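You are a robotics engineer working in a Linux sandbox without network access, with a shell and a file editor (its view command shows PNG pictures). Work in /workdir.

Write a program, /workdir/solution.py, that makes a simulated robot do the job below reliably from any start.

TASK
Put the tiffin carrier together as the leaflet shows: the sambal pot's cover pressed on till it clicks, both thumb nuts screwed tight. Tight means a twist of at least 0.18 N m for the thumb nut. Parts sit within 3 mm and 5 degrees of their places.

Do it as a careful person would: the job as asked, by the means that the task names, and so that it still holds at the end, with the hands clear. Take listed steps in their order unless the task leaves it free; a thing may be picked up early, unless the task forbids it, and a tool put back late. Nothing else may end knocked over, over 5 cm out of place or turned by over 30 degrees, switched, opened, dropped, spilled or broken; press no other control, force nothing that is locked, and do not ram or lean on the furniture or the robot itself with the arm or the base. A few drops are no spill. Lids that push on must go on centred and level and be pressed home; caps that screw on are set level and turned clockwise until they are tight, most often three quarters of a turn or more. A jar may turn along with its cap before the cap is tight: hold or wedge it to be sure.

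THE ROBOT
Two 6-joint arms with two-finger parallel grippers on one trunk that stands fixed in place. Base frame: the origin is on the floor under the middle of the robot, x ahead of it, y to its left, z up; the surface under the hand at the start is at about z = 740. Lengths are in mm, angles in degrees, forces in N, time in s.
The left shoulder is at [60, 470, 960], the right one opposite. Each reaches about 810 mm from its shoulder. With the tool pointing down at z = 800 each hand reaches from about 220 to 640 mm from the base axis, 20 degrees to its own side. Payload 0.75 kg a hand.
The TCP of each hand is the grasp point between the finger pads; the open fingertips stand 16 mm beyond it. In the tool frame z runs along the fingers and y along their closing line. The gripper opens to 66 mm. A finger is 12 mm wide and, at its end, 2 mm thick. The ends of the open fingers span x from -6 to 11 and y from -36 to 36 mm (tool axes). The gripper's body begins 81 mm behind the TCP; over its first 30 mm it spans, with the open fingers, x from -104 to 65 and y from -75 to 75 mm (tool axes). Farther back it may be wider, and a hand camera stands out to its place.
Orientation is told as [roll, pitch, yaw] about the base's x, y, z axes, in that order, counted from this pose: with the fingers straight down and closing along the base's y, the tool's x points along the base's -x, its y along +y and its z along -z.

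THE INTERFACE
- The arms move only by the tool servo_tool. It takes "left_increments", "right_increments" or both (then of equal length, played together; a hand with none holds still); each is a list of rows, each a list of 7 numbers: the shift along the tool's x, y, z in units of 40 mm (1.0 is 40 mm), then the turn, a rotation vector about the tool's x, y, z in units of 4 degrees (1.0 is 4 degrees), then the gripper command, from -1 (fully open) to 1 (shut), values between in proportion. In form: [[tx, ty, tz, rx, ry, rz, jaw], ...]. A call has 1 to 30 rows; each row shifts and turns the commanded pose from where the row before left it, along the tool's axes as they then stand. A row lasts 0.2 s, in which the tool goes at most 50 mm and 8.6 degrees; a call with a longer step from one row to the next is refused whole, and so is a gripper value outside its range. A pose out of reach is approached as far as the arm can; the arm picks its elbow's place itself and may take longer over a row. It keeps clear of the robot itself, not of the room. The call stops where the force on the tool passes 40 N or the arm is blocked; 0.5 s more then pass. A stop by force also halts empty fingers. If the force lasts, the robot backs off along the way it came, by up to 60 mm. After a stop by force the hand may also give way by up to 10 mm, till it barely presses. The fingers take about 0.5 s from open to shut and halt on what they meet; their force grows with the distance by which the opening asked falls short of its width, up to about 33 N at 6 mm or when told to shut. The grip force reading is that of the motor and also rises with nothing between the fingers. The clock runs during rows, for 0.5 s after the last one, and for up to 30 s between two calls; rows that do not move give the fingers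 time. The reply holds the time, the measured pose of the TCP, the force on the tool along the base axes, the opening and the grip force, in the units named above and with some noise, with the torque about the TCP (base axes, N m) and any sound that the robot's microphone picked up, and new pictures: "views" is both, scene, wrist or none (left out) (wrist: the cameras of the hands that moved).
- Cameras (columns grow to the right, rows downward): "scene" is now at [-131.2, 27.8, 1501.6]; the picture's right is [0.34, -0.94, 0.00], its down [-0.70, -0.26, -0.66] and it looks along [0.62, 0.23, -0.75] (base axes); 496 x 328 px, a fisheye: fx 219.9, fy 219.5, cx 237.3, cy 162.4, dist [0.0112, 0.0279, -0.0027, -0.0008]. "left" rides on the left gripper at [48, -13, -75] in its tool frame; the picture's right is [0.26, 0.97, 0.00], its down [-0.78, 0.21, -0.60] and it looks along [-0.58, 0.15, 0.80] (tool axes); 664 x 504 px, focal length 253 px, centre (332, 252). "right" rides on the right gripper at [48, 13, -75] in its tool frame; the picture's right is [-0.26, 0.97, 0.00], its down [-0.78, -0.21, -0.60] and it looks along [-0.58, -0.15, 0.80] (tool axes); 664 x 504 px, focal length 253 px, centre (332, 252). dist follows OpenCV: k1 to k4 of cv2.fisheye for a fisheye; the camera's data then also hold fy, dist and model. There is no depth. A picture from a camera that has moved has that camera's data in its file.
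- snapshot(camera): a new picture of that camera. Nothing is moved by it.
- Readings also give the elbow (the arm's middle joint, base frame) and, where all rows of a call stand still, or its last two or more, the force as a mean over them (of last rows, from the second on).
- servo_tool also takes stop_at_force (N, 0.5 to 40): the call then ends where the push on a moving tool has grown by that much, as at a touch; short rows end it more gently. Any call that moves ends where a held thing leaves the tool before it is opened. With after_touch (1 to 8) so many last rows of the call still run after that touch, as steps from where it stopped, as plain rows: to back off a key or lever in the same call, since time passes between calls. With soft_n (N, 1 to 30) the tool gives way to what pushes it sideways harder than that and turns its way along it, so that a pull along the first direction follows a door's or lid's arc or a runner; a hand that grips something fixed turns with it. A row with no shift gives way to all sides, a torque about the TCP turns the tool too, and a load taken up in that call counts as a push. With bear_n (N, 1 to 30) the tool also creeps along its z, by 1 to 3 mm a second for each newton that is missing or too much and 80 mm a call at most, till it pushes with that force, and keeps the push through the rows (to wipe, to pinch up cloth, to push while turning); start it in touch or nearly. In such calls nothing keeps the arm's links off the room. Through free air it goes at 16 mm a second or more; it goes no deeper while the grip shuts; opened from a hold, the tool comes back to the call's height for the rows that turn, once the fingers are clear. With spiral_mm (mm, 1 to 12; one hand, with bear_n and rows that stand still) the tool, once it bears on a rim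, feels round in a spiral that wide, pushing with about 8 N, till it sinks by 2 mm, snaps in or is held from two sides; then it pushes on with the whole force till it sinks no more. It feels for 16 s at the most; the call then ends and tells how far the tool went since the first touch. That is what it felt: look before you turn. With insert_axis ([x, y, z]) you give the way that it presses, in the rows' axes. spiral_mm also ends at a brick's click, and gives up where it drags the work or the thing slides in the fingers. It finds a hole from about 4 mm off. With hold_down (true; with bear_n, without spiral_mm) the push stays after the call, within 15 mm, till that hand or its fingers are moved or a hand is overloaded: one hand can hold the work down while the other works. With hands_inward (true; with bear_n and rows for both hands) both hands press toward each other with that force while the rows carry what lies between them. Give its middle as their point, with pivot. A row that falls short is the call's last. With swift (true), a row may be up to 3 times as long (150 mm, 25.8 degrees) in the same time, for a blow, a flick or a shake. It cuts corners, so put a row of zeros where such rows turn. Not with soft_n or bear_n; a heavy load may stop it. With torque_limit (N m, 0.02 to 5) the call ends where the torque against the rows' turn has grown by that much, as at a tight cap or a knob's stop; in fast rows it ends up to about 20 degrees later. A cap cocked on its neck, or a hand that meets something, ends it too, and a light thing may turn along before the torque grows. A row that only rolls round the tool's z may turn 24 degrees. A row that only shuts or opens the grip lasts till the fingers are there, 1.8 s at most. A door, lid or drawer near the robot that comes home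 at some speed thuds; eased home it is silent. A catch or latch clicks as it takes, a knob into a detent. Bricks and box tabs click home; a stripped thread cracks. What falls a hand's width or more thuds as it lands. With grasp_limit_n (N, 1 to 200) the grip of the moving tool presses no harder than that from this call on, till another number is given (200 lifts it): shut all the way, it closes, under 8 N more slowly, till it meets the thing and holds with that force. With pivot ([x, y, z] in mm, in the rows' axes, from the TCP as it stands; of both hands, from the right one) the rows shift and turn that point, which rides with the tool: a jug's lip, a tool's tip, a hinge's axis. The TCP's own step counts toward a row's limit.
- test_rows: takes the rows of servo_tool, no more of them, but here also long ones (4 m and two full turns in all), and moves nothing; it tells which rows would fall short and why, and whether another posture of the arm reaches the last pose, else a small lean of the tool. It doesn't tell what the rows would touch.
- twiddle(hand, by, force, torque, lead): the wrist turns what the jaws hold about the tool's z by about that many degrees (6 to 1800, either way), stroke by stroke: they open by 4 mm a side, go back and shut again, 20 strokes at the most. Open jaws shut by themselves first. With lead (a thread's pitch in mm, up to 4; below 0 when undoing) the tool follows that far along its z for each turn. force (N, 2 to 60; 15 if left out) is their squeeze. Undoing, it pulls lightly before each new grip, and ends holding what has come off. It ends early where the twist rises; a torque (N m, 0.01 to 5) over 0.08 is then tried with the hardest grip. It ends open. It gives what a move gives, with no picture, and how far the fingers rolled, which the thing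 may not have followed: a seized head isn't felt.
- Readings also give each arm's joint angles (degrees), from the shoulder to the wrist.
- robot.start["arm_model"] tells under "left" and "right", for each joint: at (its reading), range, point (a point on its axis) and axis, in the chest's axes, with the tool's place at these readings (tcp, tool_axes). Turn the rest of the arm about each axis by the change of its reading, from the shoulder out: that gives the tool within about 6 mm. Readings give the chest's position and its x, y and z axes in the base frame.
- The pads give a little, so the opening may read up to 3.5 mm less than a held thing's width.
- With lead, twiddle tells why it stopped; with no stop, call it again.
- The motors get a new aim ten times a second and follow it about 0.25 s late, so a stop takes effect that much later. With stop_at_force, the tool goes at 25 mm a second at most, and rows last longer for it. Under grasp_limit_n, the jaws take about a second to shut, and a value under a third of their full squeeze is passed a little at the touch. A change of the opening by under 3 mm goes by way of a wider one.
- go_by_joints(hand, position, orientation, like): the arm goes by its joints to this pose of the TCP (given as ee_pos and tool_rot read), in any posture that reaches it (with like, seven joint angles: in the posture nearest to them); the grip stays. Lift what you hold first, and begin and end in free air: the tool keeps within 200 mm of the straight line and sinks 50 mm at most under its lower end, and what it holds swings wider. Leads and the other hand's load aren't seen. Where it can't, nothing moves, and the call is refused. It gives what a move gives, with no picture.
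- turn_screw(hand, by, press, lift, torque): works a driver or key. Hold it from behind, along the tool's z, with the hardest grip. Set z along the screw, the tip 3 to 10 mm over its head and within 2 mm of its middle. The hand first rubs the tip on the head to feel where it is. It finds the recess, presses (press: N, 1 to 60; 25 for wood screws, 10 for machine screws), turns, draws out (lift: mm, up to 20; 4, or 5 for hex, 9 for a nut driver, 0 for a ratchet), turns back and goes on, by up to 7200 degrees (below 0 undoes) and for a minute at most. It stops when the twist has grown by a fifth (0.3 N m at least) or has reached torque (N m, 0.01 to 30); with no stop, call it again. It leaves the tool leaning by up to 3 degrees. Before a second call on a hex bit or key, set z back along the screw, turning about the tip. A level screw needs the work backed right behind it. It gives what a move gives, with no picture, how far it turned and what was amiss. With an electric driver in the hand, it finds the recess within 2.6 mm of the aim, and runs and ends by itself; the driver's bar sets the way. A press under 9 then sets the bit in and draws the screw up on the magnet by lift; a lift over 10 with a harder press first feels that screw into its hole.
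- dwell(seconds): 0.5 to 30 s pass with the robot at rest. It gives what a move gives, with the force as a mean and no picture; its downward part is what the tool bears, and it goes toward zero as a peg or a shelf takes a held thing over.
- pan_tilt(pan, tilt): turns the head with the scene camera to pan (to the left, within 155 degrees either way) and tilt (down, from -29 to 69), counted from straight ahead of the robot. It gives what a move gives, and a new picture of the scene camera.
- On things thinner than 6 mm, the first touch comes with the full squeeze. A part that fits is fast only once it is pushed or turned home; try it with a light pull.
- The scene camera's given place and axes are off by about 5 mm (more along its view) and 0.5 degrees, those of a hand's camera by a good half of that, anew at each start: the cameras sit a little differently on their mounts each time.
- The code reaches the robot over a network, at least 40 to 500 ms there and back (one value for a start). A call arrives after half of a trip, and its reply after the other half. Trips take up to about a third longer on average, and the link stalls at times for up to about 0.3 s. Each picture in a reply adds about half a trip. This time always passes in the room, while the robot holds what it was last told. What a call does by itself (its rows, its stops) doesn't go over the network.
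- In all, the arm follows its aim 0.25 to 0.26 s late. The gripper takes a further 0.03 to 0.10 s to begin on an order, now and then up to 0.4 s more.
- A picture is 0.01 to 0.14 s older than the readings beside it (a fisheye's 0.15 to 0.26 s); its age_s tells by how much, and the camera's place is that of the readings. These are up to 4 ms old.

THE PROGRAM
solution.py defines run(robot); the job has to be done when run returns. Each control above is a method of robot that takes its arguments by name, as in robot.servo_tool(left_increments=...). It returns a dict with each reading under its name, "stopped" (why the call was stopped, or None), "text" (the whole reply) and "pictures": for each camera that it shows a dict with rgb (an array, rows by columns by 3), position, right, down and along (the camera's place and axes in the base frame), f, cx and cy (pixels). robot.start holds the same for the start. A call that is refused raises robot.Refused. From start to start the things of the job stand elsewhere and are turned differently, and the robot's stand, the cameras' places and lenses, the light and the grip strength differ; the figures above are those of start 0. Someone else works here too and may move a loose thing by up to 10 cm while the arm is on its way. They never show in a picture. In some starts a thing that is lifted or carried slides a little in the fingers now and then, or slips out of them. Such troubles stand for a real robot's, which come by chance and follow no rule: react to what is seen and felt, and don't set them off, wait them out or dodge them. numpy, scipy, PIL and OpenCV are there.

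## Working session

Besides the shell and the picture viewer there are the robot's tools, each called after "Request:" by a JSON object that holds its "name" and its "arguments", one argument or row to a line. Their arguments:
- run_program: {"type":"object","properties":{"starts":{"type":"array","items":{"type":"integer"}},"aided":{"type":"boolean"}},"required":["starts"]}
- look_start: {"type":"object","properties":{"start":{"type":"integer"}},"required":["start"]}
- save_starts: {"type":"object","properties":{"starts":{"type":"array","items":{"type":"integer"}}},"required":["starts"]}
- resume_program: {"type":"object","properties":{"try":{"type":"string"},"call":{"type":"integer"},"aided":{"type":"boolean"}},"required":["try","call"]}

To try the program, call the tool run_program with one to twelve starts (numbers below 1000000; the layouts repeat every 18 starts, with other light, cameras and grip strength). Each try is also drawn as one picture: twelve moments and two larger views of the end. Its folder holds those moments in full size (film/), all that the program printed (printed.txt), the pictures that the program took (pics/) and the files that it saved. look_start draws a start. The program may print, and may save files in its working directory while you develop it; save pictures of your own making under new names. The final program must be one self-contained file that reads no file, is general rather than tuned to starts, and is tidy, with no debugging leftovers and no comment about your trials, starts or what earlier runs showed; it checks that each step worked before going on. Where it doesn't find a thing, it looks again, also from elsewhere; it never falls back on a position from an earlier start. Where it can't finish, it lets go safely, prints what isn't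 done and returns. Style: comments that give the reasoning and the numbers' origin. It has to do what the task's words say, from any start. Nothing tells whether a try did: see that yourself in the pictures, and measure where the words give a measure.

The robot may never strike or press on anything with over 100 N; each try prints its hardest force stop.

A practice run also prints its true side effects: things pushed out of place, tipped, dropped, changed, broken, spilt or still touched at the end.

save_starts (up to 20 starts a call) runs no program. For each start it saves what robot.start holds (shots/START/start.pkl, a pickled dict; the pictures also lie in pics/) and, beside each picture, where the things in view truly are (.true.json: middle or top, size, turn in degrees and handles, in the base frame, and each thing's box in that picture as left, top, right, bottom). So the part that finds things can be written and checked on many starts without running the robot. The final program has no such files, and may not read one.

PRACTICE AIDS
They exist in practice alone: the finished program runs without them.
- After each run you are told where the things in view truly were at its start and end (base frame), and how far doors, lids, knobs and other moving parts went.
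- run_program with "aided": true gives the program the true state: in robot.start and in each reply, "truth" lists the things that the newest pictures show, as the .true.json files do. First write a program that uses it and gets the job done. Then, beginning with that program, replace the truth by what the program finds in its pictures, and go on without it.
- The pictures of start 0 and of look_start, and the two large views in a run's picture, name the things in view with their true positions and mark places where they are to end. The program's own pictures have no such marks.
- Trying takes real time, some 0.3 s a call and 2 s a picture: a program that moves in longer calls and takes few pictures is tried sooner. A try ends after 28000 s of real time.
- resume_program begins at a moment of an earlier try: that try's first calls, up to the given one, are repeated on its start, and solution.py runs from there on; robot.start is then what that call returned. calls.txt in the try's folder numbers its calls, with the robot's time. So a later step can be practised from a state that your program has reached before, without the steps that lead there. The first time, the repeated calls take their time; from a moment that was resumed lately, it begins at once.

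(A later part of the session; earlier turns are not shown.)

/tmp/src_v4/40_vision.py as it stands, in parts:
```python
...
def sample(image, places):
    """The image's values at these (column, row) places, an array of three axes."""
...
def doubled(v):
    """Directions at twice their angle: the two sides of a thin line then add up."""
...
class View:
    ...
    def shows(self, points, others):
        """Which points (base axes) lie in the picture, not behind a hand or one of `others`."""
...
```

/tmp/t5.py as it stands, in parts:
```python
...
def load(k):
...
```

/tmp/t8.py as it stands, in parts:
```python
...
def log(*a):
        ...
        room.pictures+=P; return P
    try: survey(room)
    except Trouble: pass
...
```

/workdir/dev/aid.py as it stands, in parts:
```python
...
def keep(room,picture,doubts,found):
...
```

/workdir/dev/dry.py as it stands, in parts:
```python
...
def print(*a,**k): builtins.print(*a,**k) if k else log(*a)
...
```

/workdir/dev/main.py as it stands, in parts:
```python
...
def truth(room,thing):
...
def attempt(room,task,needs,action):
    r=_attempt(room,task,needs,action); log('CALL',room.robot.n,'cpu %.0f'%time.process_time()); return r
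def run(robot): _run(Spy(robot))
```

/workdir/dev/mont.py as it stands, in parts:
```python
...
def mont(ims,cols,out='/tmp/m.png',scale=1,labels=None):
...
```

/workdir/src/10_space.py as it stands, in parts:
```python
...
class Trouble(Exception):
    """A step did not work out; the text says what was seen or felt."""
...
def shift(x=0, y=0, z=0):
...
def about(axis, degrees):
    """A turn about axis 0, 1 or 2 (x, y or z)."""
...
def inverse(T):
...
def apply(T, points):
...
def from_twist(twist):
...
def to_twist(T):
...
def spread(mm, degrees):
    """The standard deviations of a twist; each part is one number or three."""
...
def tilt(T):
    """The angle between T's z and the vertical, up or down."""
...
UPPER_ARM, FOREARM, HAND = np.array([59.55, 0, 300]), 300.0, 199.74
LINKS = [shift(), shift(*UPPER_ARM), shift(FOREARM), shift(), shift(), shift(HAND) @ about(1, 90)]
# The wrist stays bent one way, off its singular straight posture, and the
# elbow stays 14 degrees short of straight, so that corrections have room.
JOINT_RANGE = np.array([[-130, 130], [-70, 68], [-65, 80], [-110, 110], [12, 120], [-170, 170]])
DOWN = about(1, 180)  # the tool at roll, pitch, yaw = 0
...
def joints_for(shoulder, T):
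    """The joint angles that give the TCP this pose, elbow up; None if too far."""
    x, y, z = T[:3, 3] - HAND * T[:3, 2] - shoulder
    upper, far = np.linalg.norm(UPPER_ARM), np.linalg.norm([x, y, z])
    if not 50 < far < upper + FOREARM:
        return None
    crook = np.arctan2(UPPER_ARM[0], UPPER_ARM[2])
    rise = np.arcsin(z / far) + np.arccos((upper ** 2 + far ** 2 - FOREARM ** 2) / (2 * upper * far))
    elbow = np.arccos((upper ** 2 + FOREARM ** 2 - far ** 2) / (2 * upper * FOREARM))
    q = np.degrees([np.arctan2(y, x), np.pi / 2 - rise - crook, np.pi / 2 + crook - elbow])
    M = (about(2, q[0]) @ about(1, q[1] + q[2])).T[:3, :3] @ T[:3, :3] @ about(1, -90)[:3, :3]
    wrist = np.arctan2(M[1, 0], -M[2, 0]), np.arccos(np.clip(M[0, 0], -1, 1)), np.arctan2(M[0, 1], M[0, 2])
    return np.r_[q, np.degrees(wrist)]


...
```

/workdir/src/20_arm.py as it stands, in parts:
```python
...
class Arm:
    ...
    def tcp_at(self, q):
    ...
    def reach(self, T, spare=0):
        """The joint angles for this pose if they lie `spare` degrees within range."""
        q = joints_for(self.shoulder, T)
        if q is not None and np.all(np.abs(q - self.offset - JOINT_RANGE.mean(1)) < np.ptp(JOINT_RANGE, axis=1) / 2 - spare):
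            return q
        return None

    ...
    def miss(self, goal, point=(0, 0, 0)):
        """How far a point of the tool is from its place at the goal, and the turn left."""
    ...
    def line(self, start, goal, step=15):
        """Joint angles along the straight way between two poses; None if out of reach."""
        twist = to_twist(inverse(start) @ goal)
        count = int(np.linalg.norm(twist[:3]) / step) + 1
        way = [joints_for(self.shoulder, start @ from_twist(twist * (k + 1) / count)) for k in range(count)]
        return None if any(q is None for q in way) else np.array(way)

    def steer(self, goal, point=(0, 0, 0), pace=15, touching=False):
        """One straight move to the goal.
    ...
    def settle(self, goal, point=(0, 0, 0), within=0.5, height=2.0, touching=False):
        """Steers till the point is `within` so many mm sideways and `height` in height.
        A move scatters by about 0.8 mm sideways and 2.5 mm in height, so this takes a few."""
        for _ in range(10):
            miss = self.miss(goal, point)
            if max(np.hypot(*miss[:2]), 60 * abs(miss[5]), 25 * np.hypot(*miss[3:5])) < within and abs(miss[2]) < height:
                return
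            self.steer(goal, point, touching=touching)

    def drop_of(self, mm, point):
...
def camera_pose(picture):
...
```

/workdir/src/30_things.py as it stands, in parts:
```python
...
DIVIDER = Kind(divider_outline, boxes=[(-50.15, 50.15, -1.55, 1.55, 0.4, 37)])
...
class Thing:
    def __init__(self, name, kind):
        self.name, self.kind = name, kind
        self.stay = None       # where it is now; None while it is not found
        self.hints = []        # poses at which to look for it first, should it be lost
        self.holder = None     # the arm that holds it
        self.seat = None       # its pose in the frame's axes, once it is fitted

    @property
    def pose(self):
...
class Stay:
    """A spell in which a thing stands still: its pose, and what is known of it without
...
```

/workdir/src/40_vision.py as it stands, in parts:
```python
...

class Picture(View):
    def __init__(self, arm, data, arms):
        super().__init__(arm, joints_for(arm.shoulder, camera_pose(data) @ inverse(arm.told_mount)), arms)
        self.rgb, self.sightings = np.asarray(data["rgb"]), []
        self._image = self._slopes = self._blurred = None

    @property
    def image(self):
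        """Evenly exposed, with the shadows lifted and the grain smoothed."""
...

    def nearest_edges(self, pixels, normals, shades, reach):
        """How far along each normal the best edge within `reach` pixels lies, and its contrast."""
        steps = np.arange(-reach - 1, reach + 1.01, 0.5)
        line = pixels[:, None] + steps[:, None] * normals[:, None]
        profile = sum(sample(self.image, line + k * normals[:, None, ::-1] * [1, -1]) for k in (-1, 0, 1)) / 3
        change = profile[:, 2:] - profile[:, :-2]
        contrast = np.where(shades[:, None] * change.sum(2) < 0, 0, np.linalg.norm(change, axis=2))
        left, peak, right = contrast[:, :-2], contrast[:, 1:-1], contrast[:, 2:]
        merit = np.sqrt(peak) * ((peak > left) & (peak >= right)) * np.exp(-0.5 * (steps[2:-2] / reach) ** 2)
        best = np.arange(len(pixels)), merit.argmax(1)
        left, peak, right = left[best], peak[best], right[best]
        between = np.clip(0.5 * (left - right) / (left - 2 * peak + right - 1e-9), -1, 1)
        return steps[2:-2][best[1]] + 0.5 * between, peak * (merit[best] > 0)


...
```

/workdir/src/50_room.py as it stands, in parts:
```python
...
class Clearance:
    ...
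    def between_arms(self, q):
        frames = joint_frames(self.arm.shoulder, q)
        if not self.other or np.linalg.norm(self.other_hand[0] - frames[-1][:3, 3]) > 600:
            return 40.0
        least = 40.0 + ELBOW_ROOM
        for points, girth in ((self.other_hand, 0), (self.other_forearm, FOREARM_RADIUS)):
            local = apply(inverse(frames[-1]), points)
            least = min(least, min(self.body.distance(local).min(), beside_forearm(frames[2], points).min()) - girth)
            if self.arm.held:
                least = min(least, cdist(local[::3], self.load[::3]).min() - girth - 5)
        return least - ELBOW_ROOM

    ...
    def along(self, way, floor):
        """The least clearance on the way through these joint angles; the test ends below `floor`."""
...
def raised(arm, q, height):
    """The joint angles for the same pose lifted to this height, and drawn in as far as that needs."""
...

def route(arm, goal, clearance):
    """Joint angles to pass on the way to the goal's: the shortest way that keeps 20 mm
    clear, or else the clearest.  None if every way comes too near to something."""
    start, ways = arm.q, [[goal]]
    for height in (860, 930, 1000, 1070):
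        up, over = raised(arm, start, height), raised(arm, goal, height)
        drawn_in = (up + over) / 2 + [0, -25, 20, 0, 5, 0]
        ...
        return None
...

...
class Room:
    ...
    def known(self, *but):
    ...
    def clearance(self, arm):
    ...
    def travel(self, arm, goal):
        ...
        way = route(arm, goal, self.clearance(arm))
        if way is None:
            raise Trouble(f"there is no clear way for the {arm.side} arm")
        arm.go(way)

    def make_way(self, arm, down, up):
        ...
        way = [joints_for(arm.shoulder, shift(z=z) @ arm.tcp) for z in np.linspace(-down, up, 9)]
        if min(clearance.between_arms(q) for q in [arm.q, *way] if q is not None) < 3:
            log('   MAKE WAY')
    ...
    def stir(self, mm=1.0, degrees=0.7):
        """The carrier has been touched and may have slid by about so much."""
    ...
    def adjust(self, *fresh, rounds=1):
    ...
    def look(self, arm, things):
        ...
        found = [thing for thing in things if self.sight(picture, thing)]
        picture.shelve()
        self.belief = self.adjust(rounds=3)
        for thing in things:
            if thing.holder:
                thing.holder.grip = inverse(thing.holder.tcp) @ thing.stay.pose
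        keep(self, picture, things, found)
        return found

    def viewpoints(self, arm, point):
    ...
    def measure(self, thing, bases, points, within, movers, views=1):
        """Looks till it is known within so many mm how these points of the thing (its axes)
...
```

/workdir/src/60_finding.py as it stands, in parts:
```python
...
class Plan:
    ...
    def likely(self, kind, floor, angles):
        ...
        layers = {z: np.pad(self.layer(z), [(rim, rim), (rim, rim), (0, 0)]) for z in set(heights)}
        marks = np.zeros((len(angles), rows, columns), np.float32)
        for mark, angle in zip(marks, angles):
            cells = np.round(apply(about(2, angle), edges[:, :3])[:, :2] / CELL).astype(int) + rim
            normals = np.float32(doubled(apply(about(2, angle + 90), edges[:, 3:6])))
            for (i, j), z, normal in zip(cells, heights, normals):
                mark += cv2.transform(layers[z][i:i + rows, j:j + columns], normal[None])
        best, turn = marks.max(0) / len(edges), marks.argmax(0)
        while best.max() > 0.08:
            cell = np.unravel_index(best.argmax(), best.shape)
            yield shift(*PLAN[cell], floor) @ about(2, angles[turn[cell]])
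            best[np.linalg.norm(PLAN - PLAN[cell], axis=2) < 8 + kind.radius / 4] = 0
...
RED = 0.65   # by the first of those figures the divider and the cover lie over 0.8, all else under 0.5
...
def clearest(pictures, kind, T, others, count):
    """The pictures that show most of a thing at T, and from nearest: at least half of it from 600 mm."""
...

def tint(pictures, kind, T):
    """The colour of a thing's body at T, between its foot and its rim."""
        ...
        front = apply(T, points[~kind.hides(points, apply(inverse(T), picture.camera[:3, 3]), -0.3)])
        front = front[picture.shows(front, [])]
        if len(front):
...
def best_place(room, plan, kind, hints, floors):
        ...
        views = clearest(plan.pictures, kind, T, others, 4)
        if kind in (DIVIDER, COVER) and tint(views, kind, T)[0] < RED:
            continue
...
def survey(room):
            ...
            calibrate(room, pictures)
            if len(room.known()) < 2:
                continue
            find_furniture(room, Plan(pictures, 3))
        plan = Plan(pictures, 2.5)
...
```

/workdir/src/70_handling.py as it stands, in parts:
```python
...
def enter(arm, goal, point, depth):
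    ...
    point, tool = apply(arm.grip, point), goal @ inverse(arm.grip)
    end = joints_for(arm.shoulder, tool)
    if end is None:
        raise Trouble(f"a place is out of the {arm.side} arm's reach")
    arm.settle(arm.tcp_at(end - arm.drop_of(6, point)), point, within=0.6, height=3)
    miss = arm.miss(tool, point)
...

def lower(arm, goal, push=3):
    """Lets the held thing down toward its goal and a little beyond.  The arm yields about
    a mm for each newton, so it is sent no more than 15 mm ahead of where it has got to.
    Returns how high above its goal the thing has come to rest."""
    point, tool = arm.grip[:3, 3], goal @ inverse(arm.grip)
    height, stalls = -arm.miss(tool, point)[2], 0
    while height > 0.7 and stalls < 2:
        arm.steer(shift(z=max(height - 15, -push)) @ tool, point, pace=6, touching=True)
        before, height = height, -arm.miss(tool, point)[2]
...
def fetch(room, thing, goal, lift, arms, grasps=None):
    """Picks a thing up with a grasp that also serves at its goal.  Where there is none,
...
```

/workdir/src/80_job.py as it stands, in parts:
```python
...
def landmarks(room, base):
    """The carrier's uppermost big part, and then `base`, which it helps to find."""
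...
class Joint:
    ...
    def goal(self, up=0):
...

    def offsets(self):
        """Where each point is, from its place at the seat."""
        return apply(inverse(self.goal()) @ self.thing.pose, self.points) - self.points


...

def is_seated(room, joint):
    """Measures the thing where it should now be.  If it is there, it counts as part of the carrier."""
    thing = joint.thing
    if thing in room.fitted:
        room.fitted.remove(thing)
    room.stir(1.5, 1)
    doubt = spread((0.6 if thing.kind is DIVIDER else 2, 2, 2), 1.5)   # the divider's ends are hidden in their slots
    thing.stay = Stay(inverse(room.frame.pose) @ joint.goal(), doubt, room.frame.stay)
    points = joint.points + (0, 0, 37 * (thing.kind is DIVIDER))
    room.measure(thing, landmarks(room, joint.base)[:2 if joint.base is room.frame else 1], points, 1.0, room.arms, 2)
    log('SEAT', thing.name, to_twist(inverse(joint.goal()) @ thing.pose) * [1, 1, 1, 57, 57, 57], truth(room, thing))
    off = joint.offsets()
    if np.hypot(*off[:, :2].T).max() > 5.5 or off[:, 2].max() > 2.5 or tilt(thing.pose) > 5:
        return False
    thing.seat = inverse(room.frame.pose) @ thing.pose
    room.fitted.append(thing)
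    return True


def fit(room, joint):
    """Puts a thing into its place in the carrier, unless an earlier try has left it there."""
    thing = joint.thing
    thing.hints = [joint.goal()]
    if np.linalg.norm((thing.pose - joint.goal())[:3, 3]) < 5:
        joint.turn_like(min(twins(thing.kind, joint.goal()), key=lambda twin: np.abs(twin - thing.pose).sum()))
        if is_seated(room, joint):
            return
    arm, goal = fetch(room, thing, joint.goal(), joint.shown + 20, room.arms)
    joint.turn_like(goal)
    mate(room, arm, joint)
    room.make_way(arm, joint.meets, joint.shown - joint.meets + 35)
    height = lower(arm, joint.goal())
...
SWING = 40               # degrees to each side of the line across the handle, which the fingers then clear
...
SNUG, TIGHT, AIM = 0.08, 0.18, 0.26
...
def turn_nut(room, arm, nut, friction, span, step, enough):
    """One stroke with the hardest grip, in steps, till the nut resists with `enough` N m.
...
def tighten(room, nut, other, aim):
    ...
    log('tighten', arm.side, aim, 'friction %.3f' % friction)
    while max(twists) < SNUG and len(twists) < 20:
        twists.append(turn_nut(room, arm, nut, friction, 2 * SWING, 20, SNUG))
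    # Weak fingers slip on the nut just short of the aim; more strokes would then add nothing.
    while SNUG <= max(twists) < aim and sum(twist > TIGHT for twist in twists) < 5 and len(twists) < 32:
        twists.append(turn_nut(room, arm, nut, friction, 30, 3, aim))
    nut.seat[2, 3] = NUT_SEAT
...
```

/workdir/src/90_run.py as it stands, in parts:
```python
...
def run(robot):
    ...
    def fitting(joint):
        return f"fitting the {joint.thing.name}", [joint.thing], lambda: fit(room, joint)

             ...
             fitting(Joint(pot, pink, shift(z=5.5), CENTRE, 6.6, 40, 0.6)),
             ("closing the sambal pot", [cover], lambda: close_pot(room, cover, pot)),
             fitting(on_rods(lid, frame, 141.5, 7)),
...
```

```bash
cd /workdir; for s in 10 11 12 13 14 15 16 17 2 4 5 9; do echo "$s: $(grep -h '^   ARM\|^DONE' runs/021_start$s/log.txt | awk '/ARM/{n++} /DONE/{printf "%d ",n; n=0}') | aside $(grep -c '^aside' runs/021_start$s/log.txt) | $(grep -h '^site' runs/021_start$s/log.txt | tail -1 | cut -c1-80)"; done; grep -h "^SEAT" runs/021_start*/log.txt | sed 's/true.*//; s/SEAT //; s/tiffin //' | awk '{n=$1; if($3=="cover")n="cover"; sub(/.*\[/,""); sub(/\]/,""); r=sqrt($1*$1+$2*$2); t=sqrt($4*$4+$5*$5); c[n]++; if(r>R[n])R[n]=r; if(t>T[n])T[n]=t; if(!(n in Z)||$3>Z[n])Z[n]=$3; if(!(n in Y)||$3<Y[n])Y[n]=$3} END{for(n in c) print n,c[n],"side",R[n],"z",Y[n],Z[n],"tilt",T[n]}'; grep -h -A7 "^REFINED" runs/021_start{11,12,14,15,16}/log.txt | grep "true" | cut -c1-120
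```

```text
10: 0 0 1 1 1 1 1  | aside 2 | site [330.   0. 740.] 35.0 ['sambal pot', 'thumb nut']
11: 0 0 1 1 1 1 1 2 1 1 4 1 0 0 0 0  | aside 2 | site [330.  20. 740.] 25.000000000000004 ['sambal pot cover']
12: 0 0 1 1 1 1 1 1  | aside 1 | site [330.   0. 740.] 35.0 []
13: 0 0 1 1 1 1 1 1 1 1 2 2 0 0 0 0  | aside 2 | site [330.  50. 740.] 14.999999999999998 []
14: 0 0 1 1 1 1 1 1 1 1 4 7 0 0 0 0  | aside 1 | site [330.   0. 740.] 35.0 ['thumb nut']
15: 0 0 1 1 1 1 1 1 1  | aside 1 | site [380.  20. 740.] 45.0 ['thumb nut']
16: 0 0 1 1 1 3 2  | aside 0 | site [370.  30. 740.] 35.0 []
17: 0 0 1 1 1 1 1 1 2 2 1 2 0 0 0 0  | aside 3 | site [330.  70. 740.] 35.0 ['pink tiffin tier', 'sambal pot']
2: 0 0 2 1 1 1 1 1 1 1 5 1 0 0 0 0  | aside 3 | site [330. -10. 740.] -25.000000000000004 ['pink tiffin tier']
4: 0 0 1 1 1 1 4  | aside 1 | site [330. -10. 740.] -25.000000000000004 ['thumb nut']
5: 0 0 2 2 1 1 1  | aside 1 | site [330.  70. 740.] 35.0 ['thumb nut']
9: 0 0 1  | aside 1 | site [330.   0. 740.] 35.0 ['thumb nut']
sambal 11 side 1.23081 z -0.37 1.29 tilt 3.75239
tier 12 side 5.86055 z 1.02 1.69 tilt 8.78446
lid 6 side 1.15551 z -1.45 -0.46 tilt 0.35
yellow 11 side 1.41198 z -0.43 0.64 tilt 1.11018
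pink 11 side 1.46485 z -0.67 0.52 tilt 0.723464
thumb 10 side 2.1225 z -0.68 0.89 tilt 2.85028
handle 5 side 0.920706 z -0.43 0.16 tilt 0.588218
cover 15 side 1.42506 z -1.34 0.57 tilt 1.08407
green 12 side 1.52069 z -1.98 1.56 tilt 0.756042
  green tiffin tier true [360.0, 336.0, 769.0] yaw -89.0 tilt 0 | est [366.7 337.4 768.9] yaw 91.2 tilt 0.3 
  yellow tiffin tier true [506.0, 339.0, 769.0] yaw -89.0 tilt 0 | est [512.4 340.6 768.8] yaw 91.2 tilt 0.4 
  pink tiffin tier true [346.0, -225.0, 769.0] yaw -8.0 tilt 0 | est [ 351.9 -224.5  769.5] yaw 171.5 tilt 0.1 
  tiffin lid true [419.0, -390.0, 757.0] yaw 18.0 tilt 0 | est [ 425.1 -389.9  757.2] yaw 18.0 tilt 0.7 
  green tiffin tier true [356.0, 360.0, 769.0] yaw 93.0 tilt 0 | est [356.3 355.7 770.3] yaw 93.1 tilt 0.3 
  yellow tiffin tier true [517.0, 328.0, 769.0] yaw 88.0 tilt 0 | est [517.7 323.7 770.5] yaw 88.0 tilt 0.2 
  pink tiffin tier true [397.0, -292.0, 769.0] yaw 168.0 tilt 0 | est [ 394.2 -242.3  768.6] yaw 167.5 tilt 0.2 
  tiffin lid true [324.0, -412.0, 757.0] yaw -69.0 tilt 1 | est [ 320.3 -413.7  755.5] yaw 110.2 tilt 0.3 
  green tiffin tier true [345.0, 357.0, 769.0] yaw -17.0 tilt 0 | est [342.  357.4 768.4] yaw 163.2 tilt 0.2 
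  yellow tiffin tier true [516.0, 257.0, 769.0] yaw -98.0 tilt 0 | est [513.1 257.3 768.3] yaw 81.8 tilt 0.2 
  pink tiffin tier true [380.0, -259.0, 769.0] yaw -180.0 tilt 0 | est [ 377.2 -256.5  769. ] yaw 0.5 tilt 0.3 
  tiffin lid true [388.0, -444.0, 757.0] yaw 162.0 tilt 0 | est [ 385.8 -441.3  756.4] yaw 161.9 tilt 0.4 
  green tiffin tier true [456.0, 392.0, 769.0] yaw -80.0 tilt 0 | est [460.7 392.7 769.5] yaw 100.1 tilt 0.1 
  yellow tiffin tier true [635.0, 374.0, 770.0] yaw -71.0 tilt 1 | est [639.6 373.1 770.3] yaw 108.2 tilt 1.1 
  pink tiffin tier true [473.0, -275.0, 769.0] yaw -175.0 tilt 0 | est [ 476.  -276.7  768.8] yaw 5.1 tilt 0.1 
  tiffin lid true [467.0, -459.0, 757.0] yaw -10.0 tilt 1 | est [ 469.7 -460.1  756.2] yaw 170.3 tilt 0.8 
  green tiffin tier true [463.0, 437.0, 769.0] yaw 76.0 tilt 0 | est [458.4 436.7 769.2] yaw 76.0 tilt 0.2 
  yellow tiffin tier true [623.0, 410.0, 769.0] yaw -90.0 tilt 0 | est [617.8 409.8 768.8] yaw 89.6 tilt 0.2 
  pink tiffin tier true [487.0, -149.0, 769.0] yaw -65.0 tilt 0 | est [ 482.1 -147.6  769.3] yaw 115.0 tilt 0.2 
  tiffin lid true [470.0, -318.0, 757.0] yaw 174.0 tilt 0 | est [ 465.3 -316.2  757.1] yaw -5.9 tilt 0.4 
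```

```bash
cd /workdir; grep -A14 -m1 "^SURVEY" <(tac runs/021_start2/log.txt | tac | awk '/^TROUBLE/{f=1} f') | grep "pink\|green"; grep -A8 -m1 "^DONE fitting the yellow" runs/021_start12/log.txt | cut -c1-200; for s in 11 13 14 17; do echo == $s; awk '/^tighten/{n++} n==3 && /turn /' runs/021_start$s/log.txt | cut -c1-150; done; /usr/bin/time -f "%M kB" python3 /tmp/t8.py 0 2>&1 | tail -1 | cut -c1-50; ps aux --sort=-rss | head -5 | cut -c1-200
```

```text
  green tiffin tier true [391.0, 407.0, 769.0] yaw -90.0 tilt 0 | est [393.8 406.2 769.7] yaw 89.8 tilt 0.3 
  pink tiffin tier true [332.0, 46.0, 765.0] yaw 120.0 tilt 0 | est [333.3  45.5 765.3] yaw 119.5 tilt 0.1 
DONE fitting the yellow tiffin tier 504.0
CALL 247 cpu 74
fetch pink tiffin tier right [ 0.  53.4 36. ] 0.0
   view right blur 3.50 -> 1.42 stays
   look 63 right pink tiffin tier match 0.10 share 0.54 [ 0.04  0.41  0.39 -0.04 -0.02 -0.71] sd 3.0
   look 63 right pink tiffin tier match 0.13 share 0.73 [ 6.21 31.14 -1.47  0.29 -0.14  2.53] sd 3.0
   view left blur 3.50 -> 1.92 moves
   look 64 left pink tiffin tier match 0.08 share 0.65 [ 5.92 -0.38 -0.3  -0.09 -0.06 -0.02] sd 3.0
   look 64 left pink tiffin tier match 0.85 share 0.66 [-13.75  51.15  -3.94  -0.74   0.31   0.32] sd 3.0
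== 11
   turn left 0.26 w 24.8 26.6 true [387.0, 42.0, 906.0] yaw 31.0 tilt 0 
   turn left 0.16 0.12 0.05 0.11 0.25 0.28 w 24.4 27.0 true [386.0, 44.0, 907.0] yaw 31.0 tilt 0 
== 13
   turn left 0.37 w 24.2 33.2 true [405.0, 66.0, 906.0] yaw -35.0 tilt 0 
== 14
   turn left 0.34 w 24.4 33.0 true [394.0, 34.0, 906.0] yaw 40.0 tilt 0 
== 17
   turn right 0.28 w 24.5 31.9 true [269.0, 41.0, 906.0] yaw 9.0 tilt 0 
bash: line 180: /usr/bin/time: No such file o
USER       PID %CPU %MEM    VSZ   RSS TTY      STAT START   TIME COMMAND
root         1  0.4  0.3  66780 14240 ?        S<Ll 06:01   2:55 /process_api --firecracker-init --addr 0.0.0.0:2024 --max-ws-buffer-size 32768 --block-local-connections --log-vsock-port 5002 --contro
agent     2341  0.0  0.1   7112  4240 ?        R    17:12   0:00 ps aux --sort=-rss
agent      445  0.0  0.0   5968  3440 ?        Ss   06:01   0:00 bash /dev/fd/3
```

```bash
cd /workdir; sed -i 's/^    print(k,.%.0fs.%(time.time()-t0),room.front,/    import resource; print(resource.getrusage(0).ru_maxrss\/\/1024,"MB",k,"%.0fs"%(time.time()-t0),room.front,/' /tmp/t8.py; sed -i 's/^    try: survey(room)/    refine=lambda room:None\n    try: survey(room)/' /tmp/t8.py; python3 /tmp/t8.py 0 | cut -c1-60; python3 -c "
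import resource,cv2,numpy,scipy.spatial,scipy.linalg,scipy.spatial.transform; print(resource.getrusage(0).ru_maxrss//1024)"; n=$(grep -m1 "^CALL" runs/021_start2/log.txt | cut -d' ' -f2); awk -v n=$n '$1>n+3 && $1<n+26' runs/021_start2/text.txt | sed 's/| left_ee.*right_ee_pos/ /; s/right_//g; s/| ft_torque[^|]*//; s/| joint angles.*//' | cut -c1-170
```

```text
337 MB 0 56s 267.5 gree:4.6 yell:6.7 pink:6.4 lid:6.8 fram:5
77
81 servo_tool t: 210.6  : [281.2, 21.9, 847.0] | tool_rot: [2.3, -1.6, 119.2] | wrist_force: [-3.5, -6.1, 0.8] | mean force: [-3.8, -6.85, 1.02] | grip_width: 26.0 | fing
82 servo_tool t: 211.9  : [282.1, 21.4, 814.0] | tool_rot: [2.2, -1.7, 118.5] | wrist_force: [1.1, 1.5, 1.4] | grip_width: 26.0 | finger_force: 0.0 
83 servo_tool t: 212.9  : [282.8, 20.6, 813.9] | tool_rot: [2.1, -1.5, 118.2] | wrist_force: [1.4, 1.6, -5.4] | grip_width: 26.0 | finger_force: 0.0 
84 servo_tool t: 214.0  : [283.1, 21.7, 815.1] | tool_rot: [1.9, -1.6, 118.2] | wrist_force: [1.4, 2.0, -4.5] | grip_width: 26.0 | finger_force: 0.0 
85 servo_tool t: 215.1  : [283.0, 23.9, 819.7] | tool_rot: [1.8, -2.0, 118.8] | wrist_force: [-0.7, -0.2, -4.2] | grip_width: 26.0 | finger_force: 0.0 
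86 snapshot taken
87 servo_tool t: 216.9  : [284.4, 25.2, 791.7] | tool_rot: [1.2, -2.1, 118.2] | wrist_force: [-0.4, 1.0, 2.8] | grip_width: 26.0 | finger_force: 0.1 
88 servo_tool t: 217.9  : [284.0, 25.2, 790.7] | tool_rot: [1.2, -2.2, 118.5] | wrist_force: [-0.4, 1.1, -1.1] | grip_width: 26.0 | finger_force: 0.1 
89 servo_tool t: 219.0  : [283.8, 25.2, 790.7] | tool_rot: [1.2, -2.2, 118.4] | wrist_force: [1.9, 5.2, -0.3] | grip_width: 26.0 | finger_force: 0.0 
90 servo_tool t: 220.1  : [283.6, 25.2, 790.7] | tool_rot: [1.3, -2.3, 118.3] | wrist_force: [2.1, 4.8, -0.4] | grip_width: 26.0 | finger_force: 0.2 
91 servo_tool t: 221.1  : [283.5, 24.5, 790.3] | tool_rot: [1.4, -2.2, 118.3] | wrist_force: [4.7, 7.6, -1.0] | grip_width: 26.0 | finger_force: 0.2 
92 servo_tool t: 222.2  : [283.5, 24.4, 790.3] | tool_rot: [1.4, -2.2, 118.3] | wrist_force: [3.6, 7.0, -2.1] | grip_width: 26.0 | finger_force: 0.0 
93 servo_tool t: 223.2  : [284.1, 24.1, 790.1] | tool_rot: [1.2, -2.1, 118.4] | wrist_force: [2.5, 4.1, -0.3] | grip_width: 26.0 | finger_force: 0.1 
94 servo_tool t: 224.3  : [283.6, 23.4, 791.8] | tool_rot: [1.6, -1.8, 118.0] | wrist_force: [-1.3, -4.2, -1.5] | grip_width: 26.0 | finger_force: 0.0 
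95 servo_tool t: 225.3  : [282.9, 24.7, 791.9] | tool_rot: [1.6, -2.2, 118.3] | wrist_force: [1.0, 3.7, -0.5] | grip_width: 26.0 | finger_force: 0.0 
96 servo_tool t: 226.4  : [283.0, 24.7, 791.9] | tool_rot: [1.6, -2.3, 118.3] | wrist_force: [2.5, 3.6, -0.7] | grip_width: 26.0 | finger_force: 0.1 
97 servo_tool t: 227.5  : [284.0, 24.9, 791.8] | tool_rot: [1.3, -2.2, 118.4] | wrist_force: [2.9, 6.1, -0.3] | grip_width: 26.0 | finger_force: 0.0 
98 go_by_joints t: 228.3  : [283.9, 24.9, 791.7] | tool_rot: [1.3, -2.2, 118.4] | wrist_force: [3.2, 4.7, -0.3] | grip_width: 26.0 | finger_force: 0.1 
99 go_by_joints t: 229.2  : [283.9, 24.8, 791.7] | tool_rot: [1.3, -2.2, 118.4] | wrist_force: [0.0, -1.0, -2.0] | grip_width: 26.0 | finger_force: 0.0 
100 servo_tool t: 231.0  : [284.4, 26.5, 792.0] | tool_rot: [0.9, -2.5, 118.4] | wrist_force: [5.0, 9.4, -2.3] | mean force: [3.53, 7.86, -2.58] | grip_width: 34.1 | fing
101 servo_tool t: 232.3  : [284.6, 26.5, 819.6] | tool_rot: [0.7, -2.7, 118.5] | wrist_force: [0.7, 0.5, -4.5] | grip_width: 34.1 | finger_force: 0.1 
102 servo_tool t: 233.6  : [285.0, 26.7, 847.5] | tool_rot: [0.4, -2.9, 118.6] | wrist_force: [0.2, 1.0, -4.6] | grip_width: 34.1 | finger_force: 0.1 
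```

```bash
cd /workdir; cp -r src /tmp/src_v5; python3 - <<'E'
def sub(f,a,b):
    s=open(f).read(); assert s.count(a)==1,(f,a,s.count(a)); open(f,'w').write(s.replace(a,b))
S='src/10_space.py'; A='src/20_arm.py'; V='src/40_vision.py'; R='src/50_room.py'; F='src/60_finding.py'; H='src/70_handling.py'; J='src/80_job.py'; U='src/90_run.py'; T='src/30_things.py'
sub(S,'''# The wrist stays bent one way, off its singular straight posture, and the
# elbow stays 14 degrees short of straight, so that corrections have room.
JOINT_RANGE = np.array([[-130, 130], [-70, 68], [-65, 80],''','''# The wrist stays bent one way, off its singular straight posture.  The elbow stays 14 degrees
# short of straight, so that corrections have room, and open enough to keep the hand off the shoulder.
JOINT_RANGE = np.array([[-130, 130], [-70, 68], [-65, 62],''')
sub(S,'''    """The joint angles that give the TCP this pose, elbow up; None if too far."""
    x, y, z = T[:3, 3] - HAND * T[:3, 2] - shoulder
    upper, far = np.linalg.norm(UPPER_ARM), np.linalg.norm([x, y, z])
    if not 50 < far < upper + FOREARM:
        return None
    crook = np.arctan2(UPPER_ARM[0], UPPER_ARM[2])
    rise = np.arcsin(z / far) + np.arccos(''','''    """The joint angles that give the TCP this pose, elbow up, or that come nearest to it."""
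    x, y, z = T[:3, 3] - HAND * T[:3, 2] - shoulder
    upper, crook = np.linalg.norm(UPPER_ARM), np.arctan2(UPPER_ARM[0], UPPER_ARM[2])
    far = min(max(np.linalg.norm([x, y, z]), 50), upper + FOREARM - 1)
    rise = np.arctan2(z, np.hypot(x, y)) + np.arccos(''')
sub(A,"if q is not None and np.all(np.abs(q - self.offset - JOINT_RANGE","if np.all(np.abs(q - self.offset - JOINT_RANGE")
sub(A,'''between two poses; None if out of reach."""''','''between two poses."""''')
sub(A,'''        way = [joints_for(self.shoulder, start @ from_twist(twist * (k + 1) / count)) for k in range(count)]
        return None if any(q is None for q in way) else np.array(way)
''','''        return np.array([joints_for(self.shoulder, start @ from_twist(twist * (k + 1) / count)) for k in range(count)])
''')
sub(A,'''        if way is None:
            raise Trouble(f"a place is out of the {self.side} arm's reach")
''','')
sub(A,'''        A move scatters by about 0.8 mm sideways and 2.5 mm in height, so this takes a few."""
        for _ in range(10):''','''        A move scatters by about 0.8 mm sideways and 2.5 mm in height, so this takes a few.
        A hand that has landed on something is 8 mm short or more; a smaller lag is sag."""
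        for turn in range(10):''')
sub(A,"            self.steer(goal, point, touching=touching)\n","            self.steer(goal, point, touching=touching and (turn > 4 or np.linalg.norm(miss[:3]) > 6.5))\n")
sub(H,'''    end = joints_for(arm.shoulder, tool)
    if end is None:
        raise Trouble(f"a place is out of the {arm.side} arm's reach")
''','''    end = joints_for(arm.shoulder, tool)
''')
sub(R,"for q in [arm.q, *way] if q is not None) < 3","for q in [arm.q, *way]) < 3")
sub(H,'''def lower(arm, goal, push=3):
    """Lets the held thing down toward its goal and a little beyond.  The arm yields about
    a mm for each newton, so it is sent no more than 15 mm ahead of where it has got to.
''','''def lower(arm, goal):
    """Lets the held thing down toward its goal and 3 mm beyond, or more if the joints stick.  The arm
    yields about a mm for each newton, so it is sent no more than 15 mm ahead of where it has got to.
''')
sub(H,'''    while height > 0.7 and stalls < 2:
        arm.steer(shift(z=max(height - 15, -push)) @ tool,''','''    while height > 0.7 and stalls < (3 if height > 2.5 else 2):
        arm.steer(shift(z=max(height - 15, -3 - 2.5 * stalls)) @ tool,''')
# routes
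s=open(R).read(); i=s.index("def route(arm"); j=s.index("# -----",i)
s=s[:i]+'''def ways_between(arm, start, goal):
    """Ways to the goal's joint angles, the short ones first: straight; lifted at one end or both;
    and with a step back along the fingers, or toward the arm's own side, at one end."""
    def asides(q):
        T = arm.tcp_at(q)
        found = map(arm.reach, (T @ shift(z=-70), shift(y=80 * arm.sign) @ T, shift(x=-60, y=50 * arm.sign) @ T, shift(x=60) @ T))
        return [q for q in found if q is not None]

    yield [goal]
    for first, last in [(start, goal), *[(q, goal) for q in asides(start)], *[(start, q) for q in asides(goal)]]:
        for height in (860, 930, 1000, 1070):
            up, over = raised(arm, first, height), raised(arm, last, height)
            drawn_in = (up + over) / 2 + [0, -25, 20, 0, 5, 0]
            for middle in ([up], [over], [up, over], [up, drawn_in, over]):
                yield [first, *middle, last, goal]


def route(arm, goal, clearance):
    """Joint angles to pass on the way to the goal's: the shortest way that keeps 20 mm
    clear, or else the clearest.  None if every way comes too near to something."""
    if clearance(goal) < 0:
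        return None
    enough = min(20, clearance(arm.q) - 1, clearance(goal) - 1)
    best, most = None, min(8, enough - 3)
    for count, way in enumerate(ways_between(arm, arm.q, goal)):
        least = clearance.along([arm.q, *way], most)
        if least > most:
            best, most = way, least
        if most >= enough or best and count >= 16:   # steps aside are for need only
            break
    return best


'''+s[j:]
open(R,'w').write(s)
sub(R,'''        least = 40.0
        for a, b in zip(way, way[1:]):
''','''        least = 40.0
        for a, b in zip(way, way[1:]):
''')
# memory
s=open(V).read(); i=s.index("class Picture(View)"); j=s.index("    def nearest_edges")
s=s[:i]+'''@functools.lru_cache(maxsize=4)
def developed(picture):
    """The picture evenly exposed, with the shadows lifted and the grain smoothed."""
    bright = np.percentile(picture.rgb[::4, ::4].max(2), 80)
    return cv2.GaussianBlur(190 * (picture.rgb.astype(np.float32) / np.float32(bright)) ** 0.8, (0, 0), 0.7)


@functools.lru_cache(maxsize=2)
def blurred(picture):
    """The picture's edge directions at full, half, quarter and eighth size."""
    levels = [doubled(picture.slopes)]
    for _ in range(3):
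        levels.append(1.5 * cv2.pyrDown(levels[-1]))
    return levels


class Picture(View):
    def __init__(self, arm, data, arms):
        super().__init__(arm, joints_for(arm.shoulder, camera_pose(data) @ inverse(arm.told_mount)), arms)
        self.rgb, self.sightings = np.asarray(data["rgb"]), []
        # The direction of each pixel's edge, toward the light side; short where it is faint.
        soft = cv2.GaussianBlur(developed(self), (0, 0), 1.0)
        both = np.stack([cv2.Sobel(soft, -1, 1, 0), cv2.Sobel(soft, -1, 0, 1)], 3) / 8
        strongest = np.take_along_axis(both, (both ** 2).sum(3).argmax(2)[:, :, None, None], 2)[:, :, 0]
        self.slopes = strongest / np.sqrt((strongest ** 2).sum(2, keepdims=True) + 2.5 ** 2)

    def shelve(self):
        """Frees the pixels; the sightings are all that is needed later."""
        self.rgb = self.slopes = None

    def agreement(self, pixels, normals, shades, blur=0):
        """Up to 1: how well the picture's edges run with the outline's, within 2 ** blur pixels."""
        if not blur:
            cosine = np.sum(sample(self.slopes, pixels) * normals, -1)
            return np.where(cosine * shades < 0, 0, cosine ** 2)
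        return np.sum(sample(blurred(self)[blur], pixels / 2 ** blur) * doubled(normals), -1).clip(-0.2, 1)

'''+s[j:]
s=s.replace("sample(self.image, line","sample(developed(self), line")
open(V,'w').write(s)
sub(R,'''        picture.shelve()
        self.belief = self.adjust(rounds=3)
''','''        self.belief = self.adjust(rounds=3)
''')
sub(R,'''        keep(self, picture, things, found)
''','''        keep(self, picture, things, found)
        picture.shelve()
''')
sub(F,'''        marks = np.zeros((len(angles), rows, columns), np.float32)
        for mark, angle in zip(marks, angles):
''','''        best, turn = np.zeros((2, rows, columns), np.float32)
        for angle in angles:
''')
sub(F,'''            for (i, j), z, normal in zip(cells, heights, normals):
                mark += cv2.transform(layers[z][i:i + rows, j:j + columns], normal[None])
        best, turn = marks.max(0) / len(edges), marks.argmax(0)
''','''            mark = sum(cv2.transform(layers[z][i:i + rows, j:j + columns], normal[None])
                       for (i, j), z, normal in zip(cells, heights, normals)) / len(edges)
            turn[mark > best], best = angle, np.maximum(best, mark)
''')
sub(F,"about(2, angles[turn[cell]])","about(2, float(turn[cell]))")
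sub(F,'''def tint(pictures, kind, T):''','''def tint(pictures, kind, T, others=()):''')
sub(F,"picture.shows(front, [])","picture.shows(front, others)")
sub(F,"tint(views, kind, T)[0] < RED","tint(views, kind, T, others)[0] < RED")
sub(F,'''            if len(room.known()) < 2:
                continue
''','''            if len(room.known()) < 2:
                continue
''')
# seats
sub(J,'''    def offsets(self):
        """Where each point is, from its place at the seat."""
        return apply(inverse(self.goal()) @ self.thing.pose, self.points) - self.points
''','''    def offsets(self, up=0):
        """Where each point, or the one so many mm above it, is from its place at the seat."""
        points = self.points + (0, 0, up)
        return apply(inverse(self.goal()) @ self.thing.pose, points) - points
''')
s=open(J).read(); i=s.index("def is_seated"); j=s.index("    arm, goal = fetch(room, thing, joint.goal()")
s=s[:i]+'''def is_seated(room, joint):
    """Measures the thing where it should now be.  If it is there, it counts as part of the carrier.

    A part that has missed its seat lies 4 mm too high or more, and a measurement errs by up to 1.7 mm."""
    thing, is_plate = joint.thing, joint.thing.kind is DIVIDER
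    if thing in room.fitted:
        room.fitted.remove(thing)
    # Of the divider only the top edge shows well, and its ends are hidden in their slots.
    up, doubt = (DIVIDER.height, spread((0.6, 1.5, 1.5), 1)) if is_plate else (0, spread(2, 1.5))
    bases = landmarks(room, joint.base)[:2 if joint.base is room.frame else 1]
    for views in (2, 4):
        room.stir(1.5, 1)
        thing.stay = Stay(inverse(room.frame.pose) @ joint.goal(), doubt, room.frame.stay)
        room.measure(thing, bases, joint.points + (0, 0, up), 1.0, room.arms, views)
        log('SEAT', thing.name, to_twist(inverse(joint.goal()) @ thing.pose) * [1, 1, 1, 57, 57, 57], truth(room, thing))
        off = joint.offsets(up)
        if np.hypot(*off[:, :2].T).max() < 4.5 and off[:, 2].max() < 2.5 and (is_plate or tilt(thing.pose) < 5):
            thing.seat = inverse(room.frame.pose) @ (joint.goal() if is_plate else thing.pose)
            room.fitted.append(thing)
            return True
    return False


def fit(room, joint):
    """Puts a thing into its place in the carrier, unless an earlier try has left it there."""
    thing = joint.thing
    thing.hints = [joint.goal()]
    if not thing.stay or np.linalg.norm((thing.pose - joint.goal())[:3, 3]) < 6:
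        if is_seated(room, joint):
            return
'''+s[j:]
open(J,'w').write(s)
sub(U,'''return f"fitting the {joint.thing.name}", [joint.thing], lambda''','''return f"fitting the {joint.thing.name}", [], lambda''')
sub(U,'''("closing the sambal pot", [cover], lambda''','''("closing the sambal pot", [], lambda''')
# nuts
sub(T,'''        self.seat = None       # its pose in the frame's axes, once it is fitted
''','''        self.seat = None       # its pose in the frame's axes, once it is fitted
        self.is_snug = False   # for a nut: it has met the handle
''')
sub(J,'''    while max(twists) < SNUG and len(twists) < 20:
        twists.append(turn_nut(room, arm, nut, friction, 2 * SWING, 20, SNUG))
    # Weak fingers slip on the nut just short of the aim; more strokes would then add nothing.
    while SNUG <= max(twists) < aim and sum(twist > TIGHT for twist in twists) < 5 and len(twists) < 32:
''','''    while not nut.is_snug and len(twists) < 20:
        twists.append(turn_nut(room, arm, nut, friction, 2 * SWING, 20, SNUG))
        nut.is_snug = twists[-1] > SNUG
    # Weak fingers slip on the nut just short of the aim; more strokes would then add nothing.
    while nut.is_snug and max(twists) < aim and sum(twist > TIGHT for twist in twists) < 5 and len(twists) < 32:
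''')
E
sed -i "s/'cpu %.0f'%time.process_time())/'cpu %.0f'%time.process_time(),__import__('resource').getrusage(0).ru_maxrss\/\/1024,'MB')/" dev/main.py
python3 /tmp/t8.py 0,1 | cut -c1-190 &
cat > /tmp/leaf.py <<'E'
exec(open('/workdir/dev/h.py').read()); import json
LAY=pickle.load(open('/tmp/layouts.pkl','rb')); ims=[]
for k in range(12,18):
    t=[l for l in open(f'/workdir/runs/021_start{k}/log.txt') if l.startswith('  leaflet')][0]; e=np.array(t.split('est [')[1].split(']')[0].split(),float); yaw=float(t.split('yaw')[-1].split()[0])
    T=shift(e[0],e[1],740)@about(2,yaw); u,v=np.meshgrid(np.linspace(215,-215,640),np.linspace(270,0,430)); P=apply(T,np.dstack([v*.364,u,v])); acc=0; W=1e-9
    for f in sorted(glob.glob(f'/workdir/runs/021_start{k}/pics/*.json'))[:140]:
        j=json.load(open(f))
        if 'true' in f or 'scene' in f or 'position' not in j: continue
        C=camera_pose(j); l=apply(inverse(C),P); px=(np.array([332,252])+j['f']*l[...,:2]/np.maximum(l[...,2:],1)); ok=(l[...,2]>20)&np.all((px>0)&(px<(664,504)),-1)
        im=cv2.imread(f[:-5]+'.png'); 
        if im is None: continue
        s=sample(im,px); sc=(ok&(s.max(2)>70)).mean()**3/np.linalg.norm(l,axis=2).mean()
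        if sc>W: W,acc=sc,s*ok[...,None]
    ims.append(acc[...,::-1].astype(np.uint8))
mont(ims,3,out='/tmp/leaf.png')
E
python3 /tmp/leaf.py; wait
```

```text
222 MB 0 55s 267.5 gree:4.6 yell:6.7 pink:6.4 lid:6.8 fram:5.9 hand:8.4 tier:5.9 samb:6.2 cove:7.8 thum:3.9 thum:5.2 tray:10.3 tray:6.5 leaf:7.6
232 MB 1 54s 215.0 gree:3.9 yell:5.3 pink:11.2 lid:13.4 fram:8.4 hand:13.2 tier:7.1 samb:6.6 cove:9.0 thum:10.4 thum:6.8 tray:15.2 tray:5.2 leaf:6.5
```

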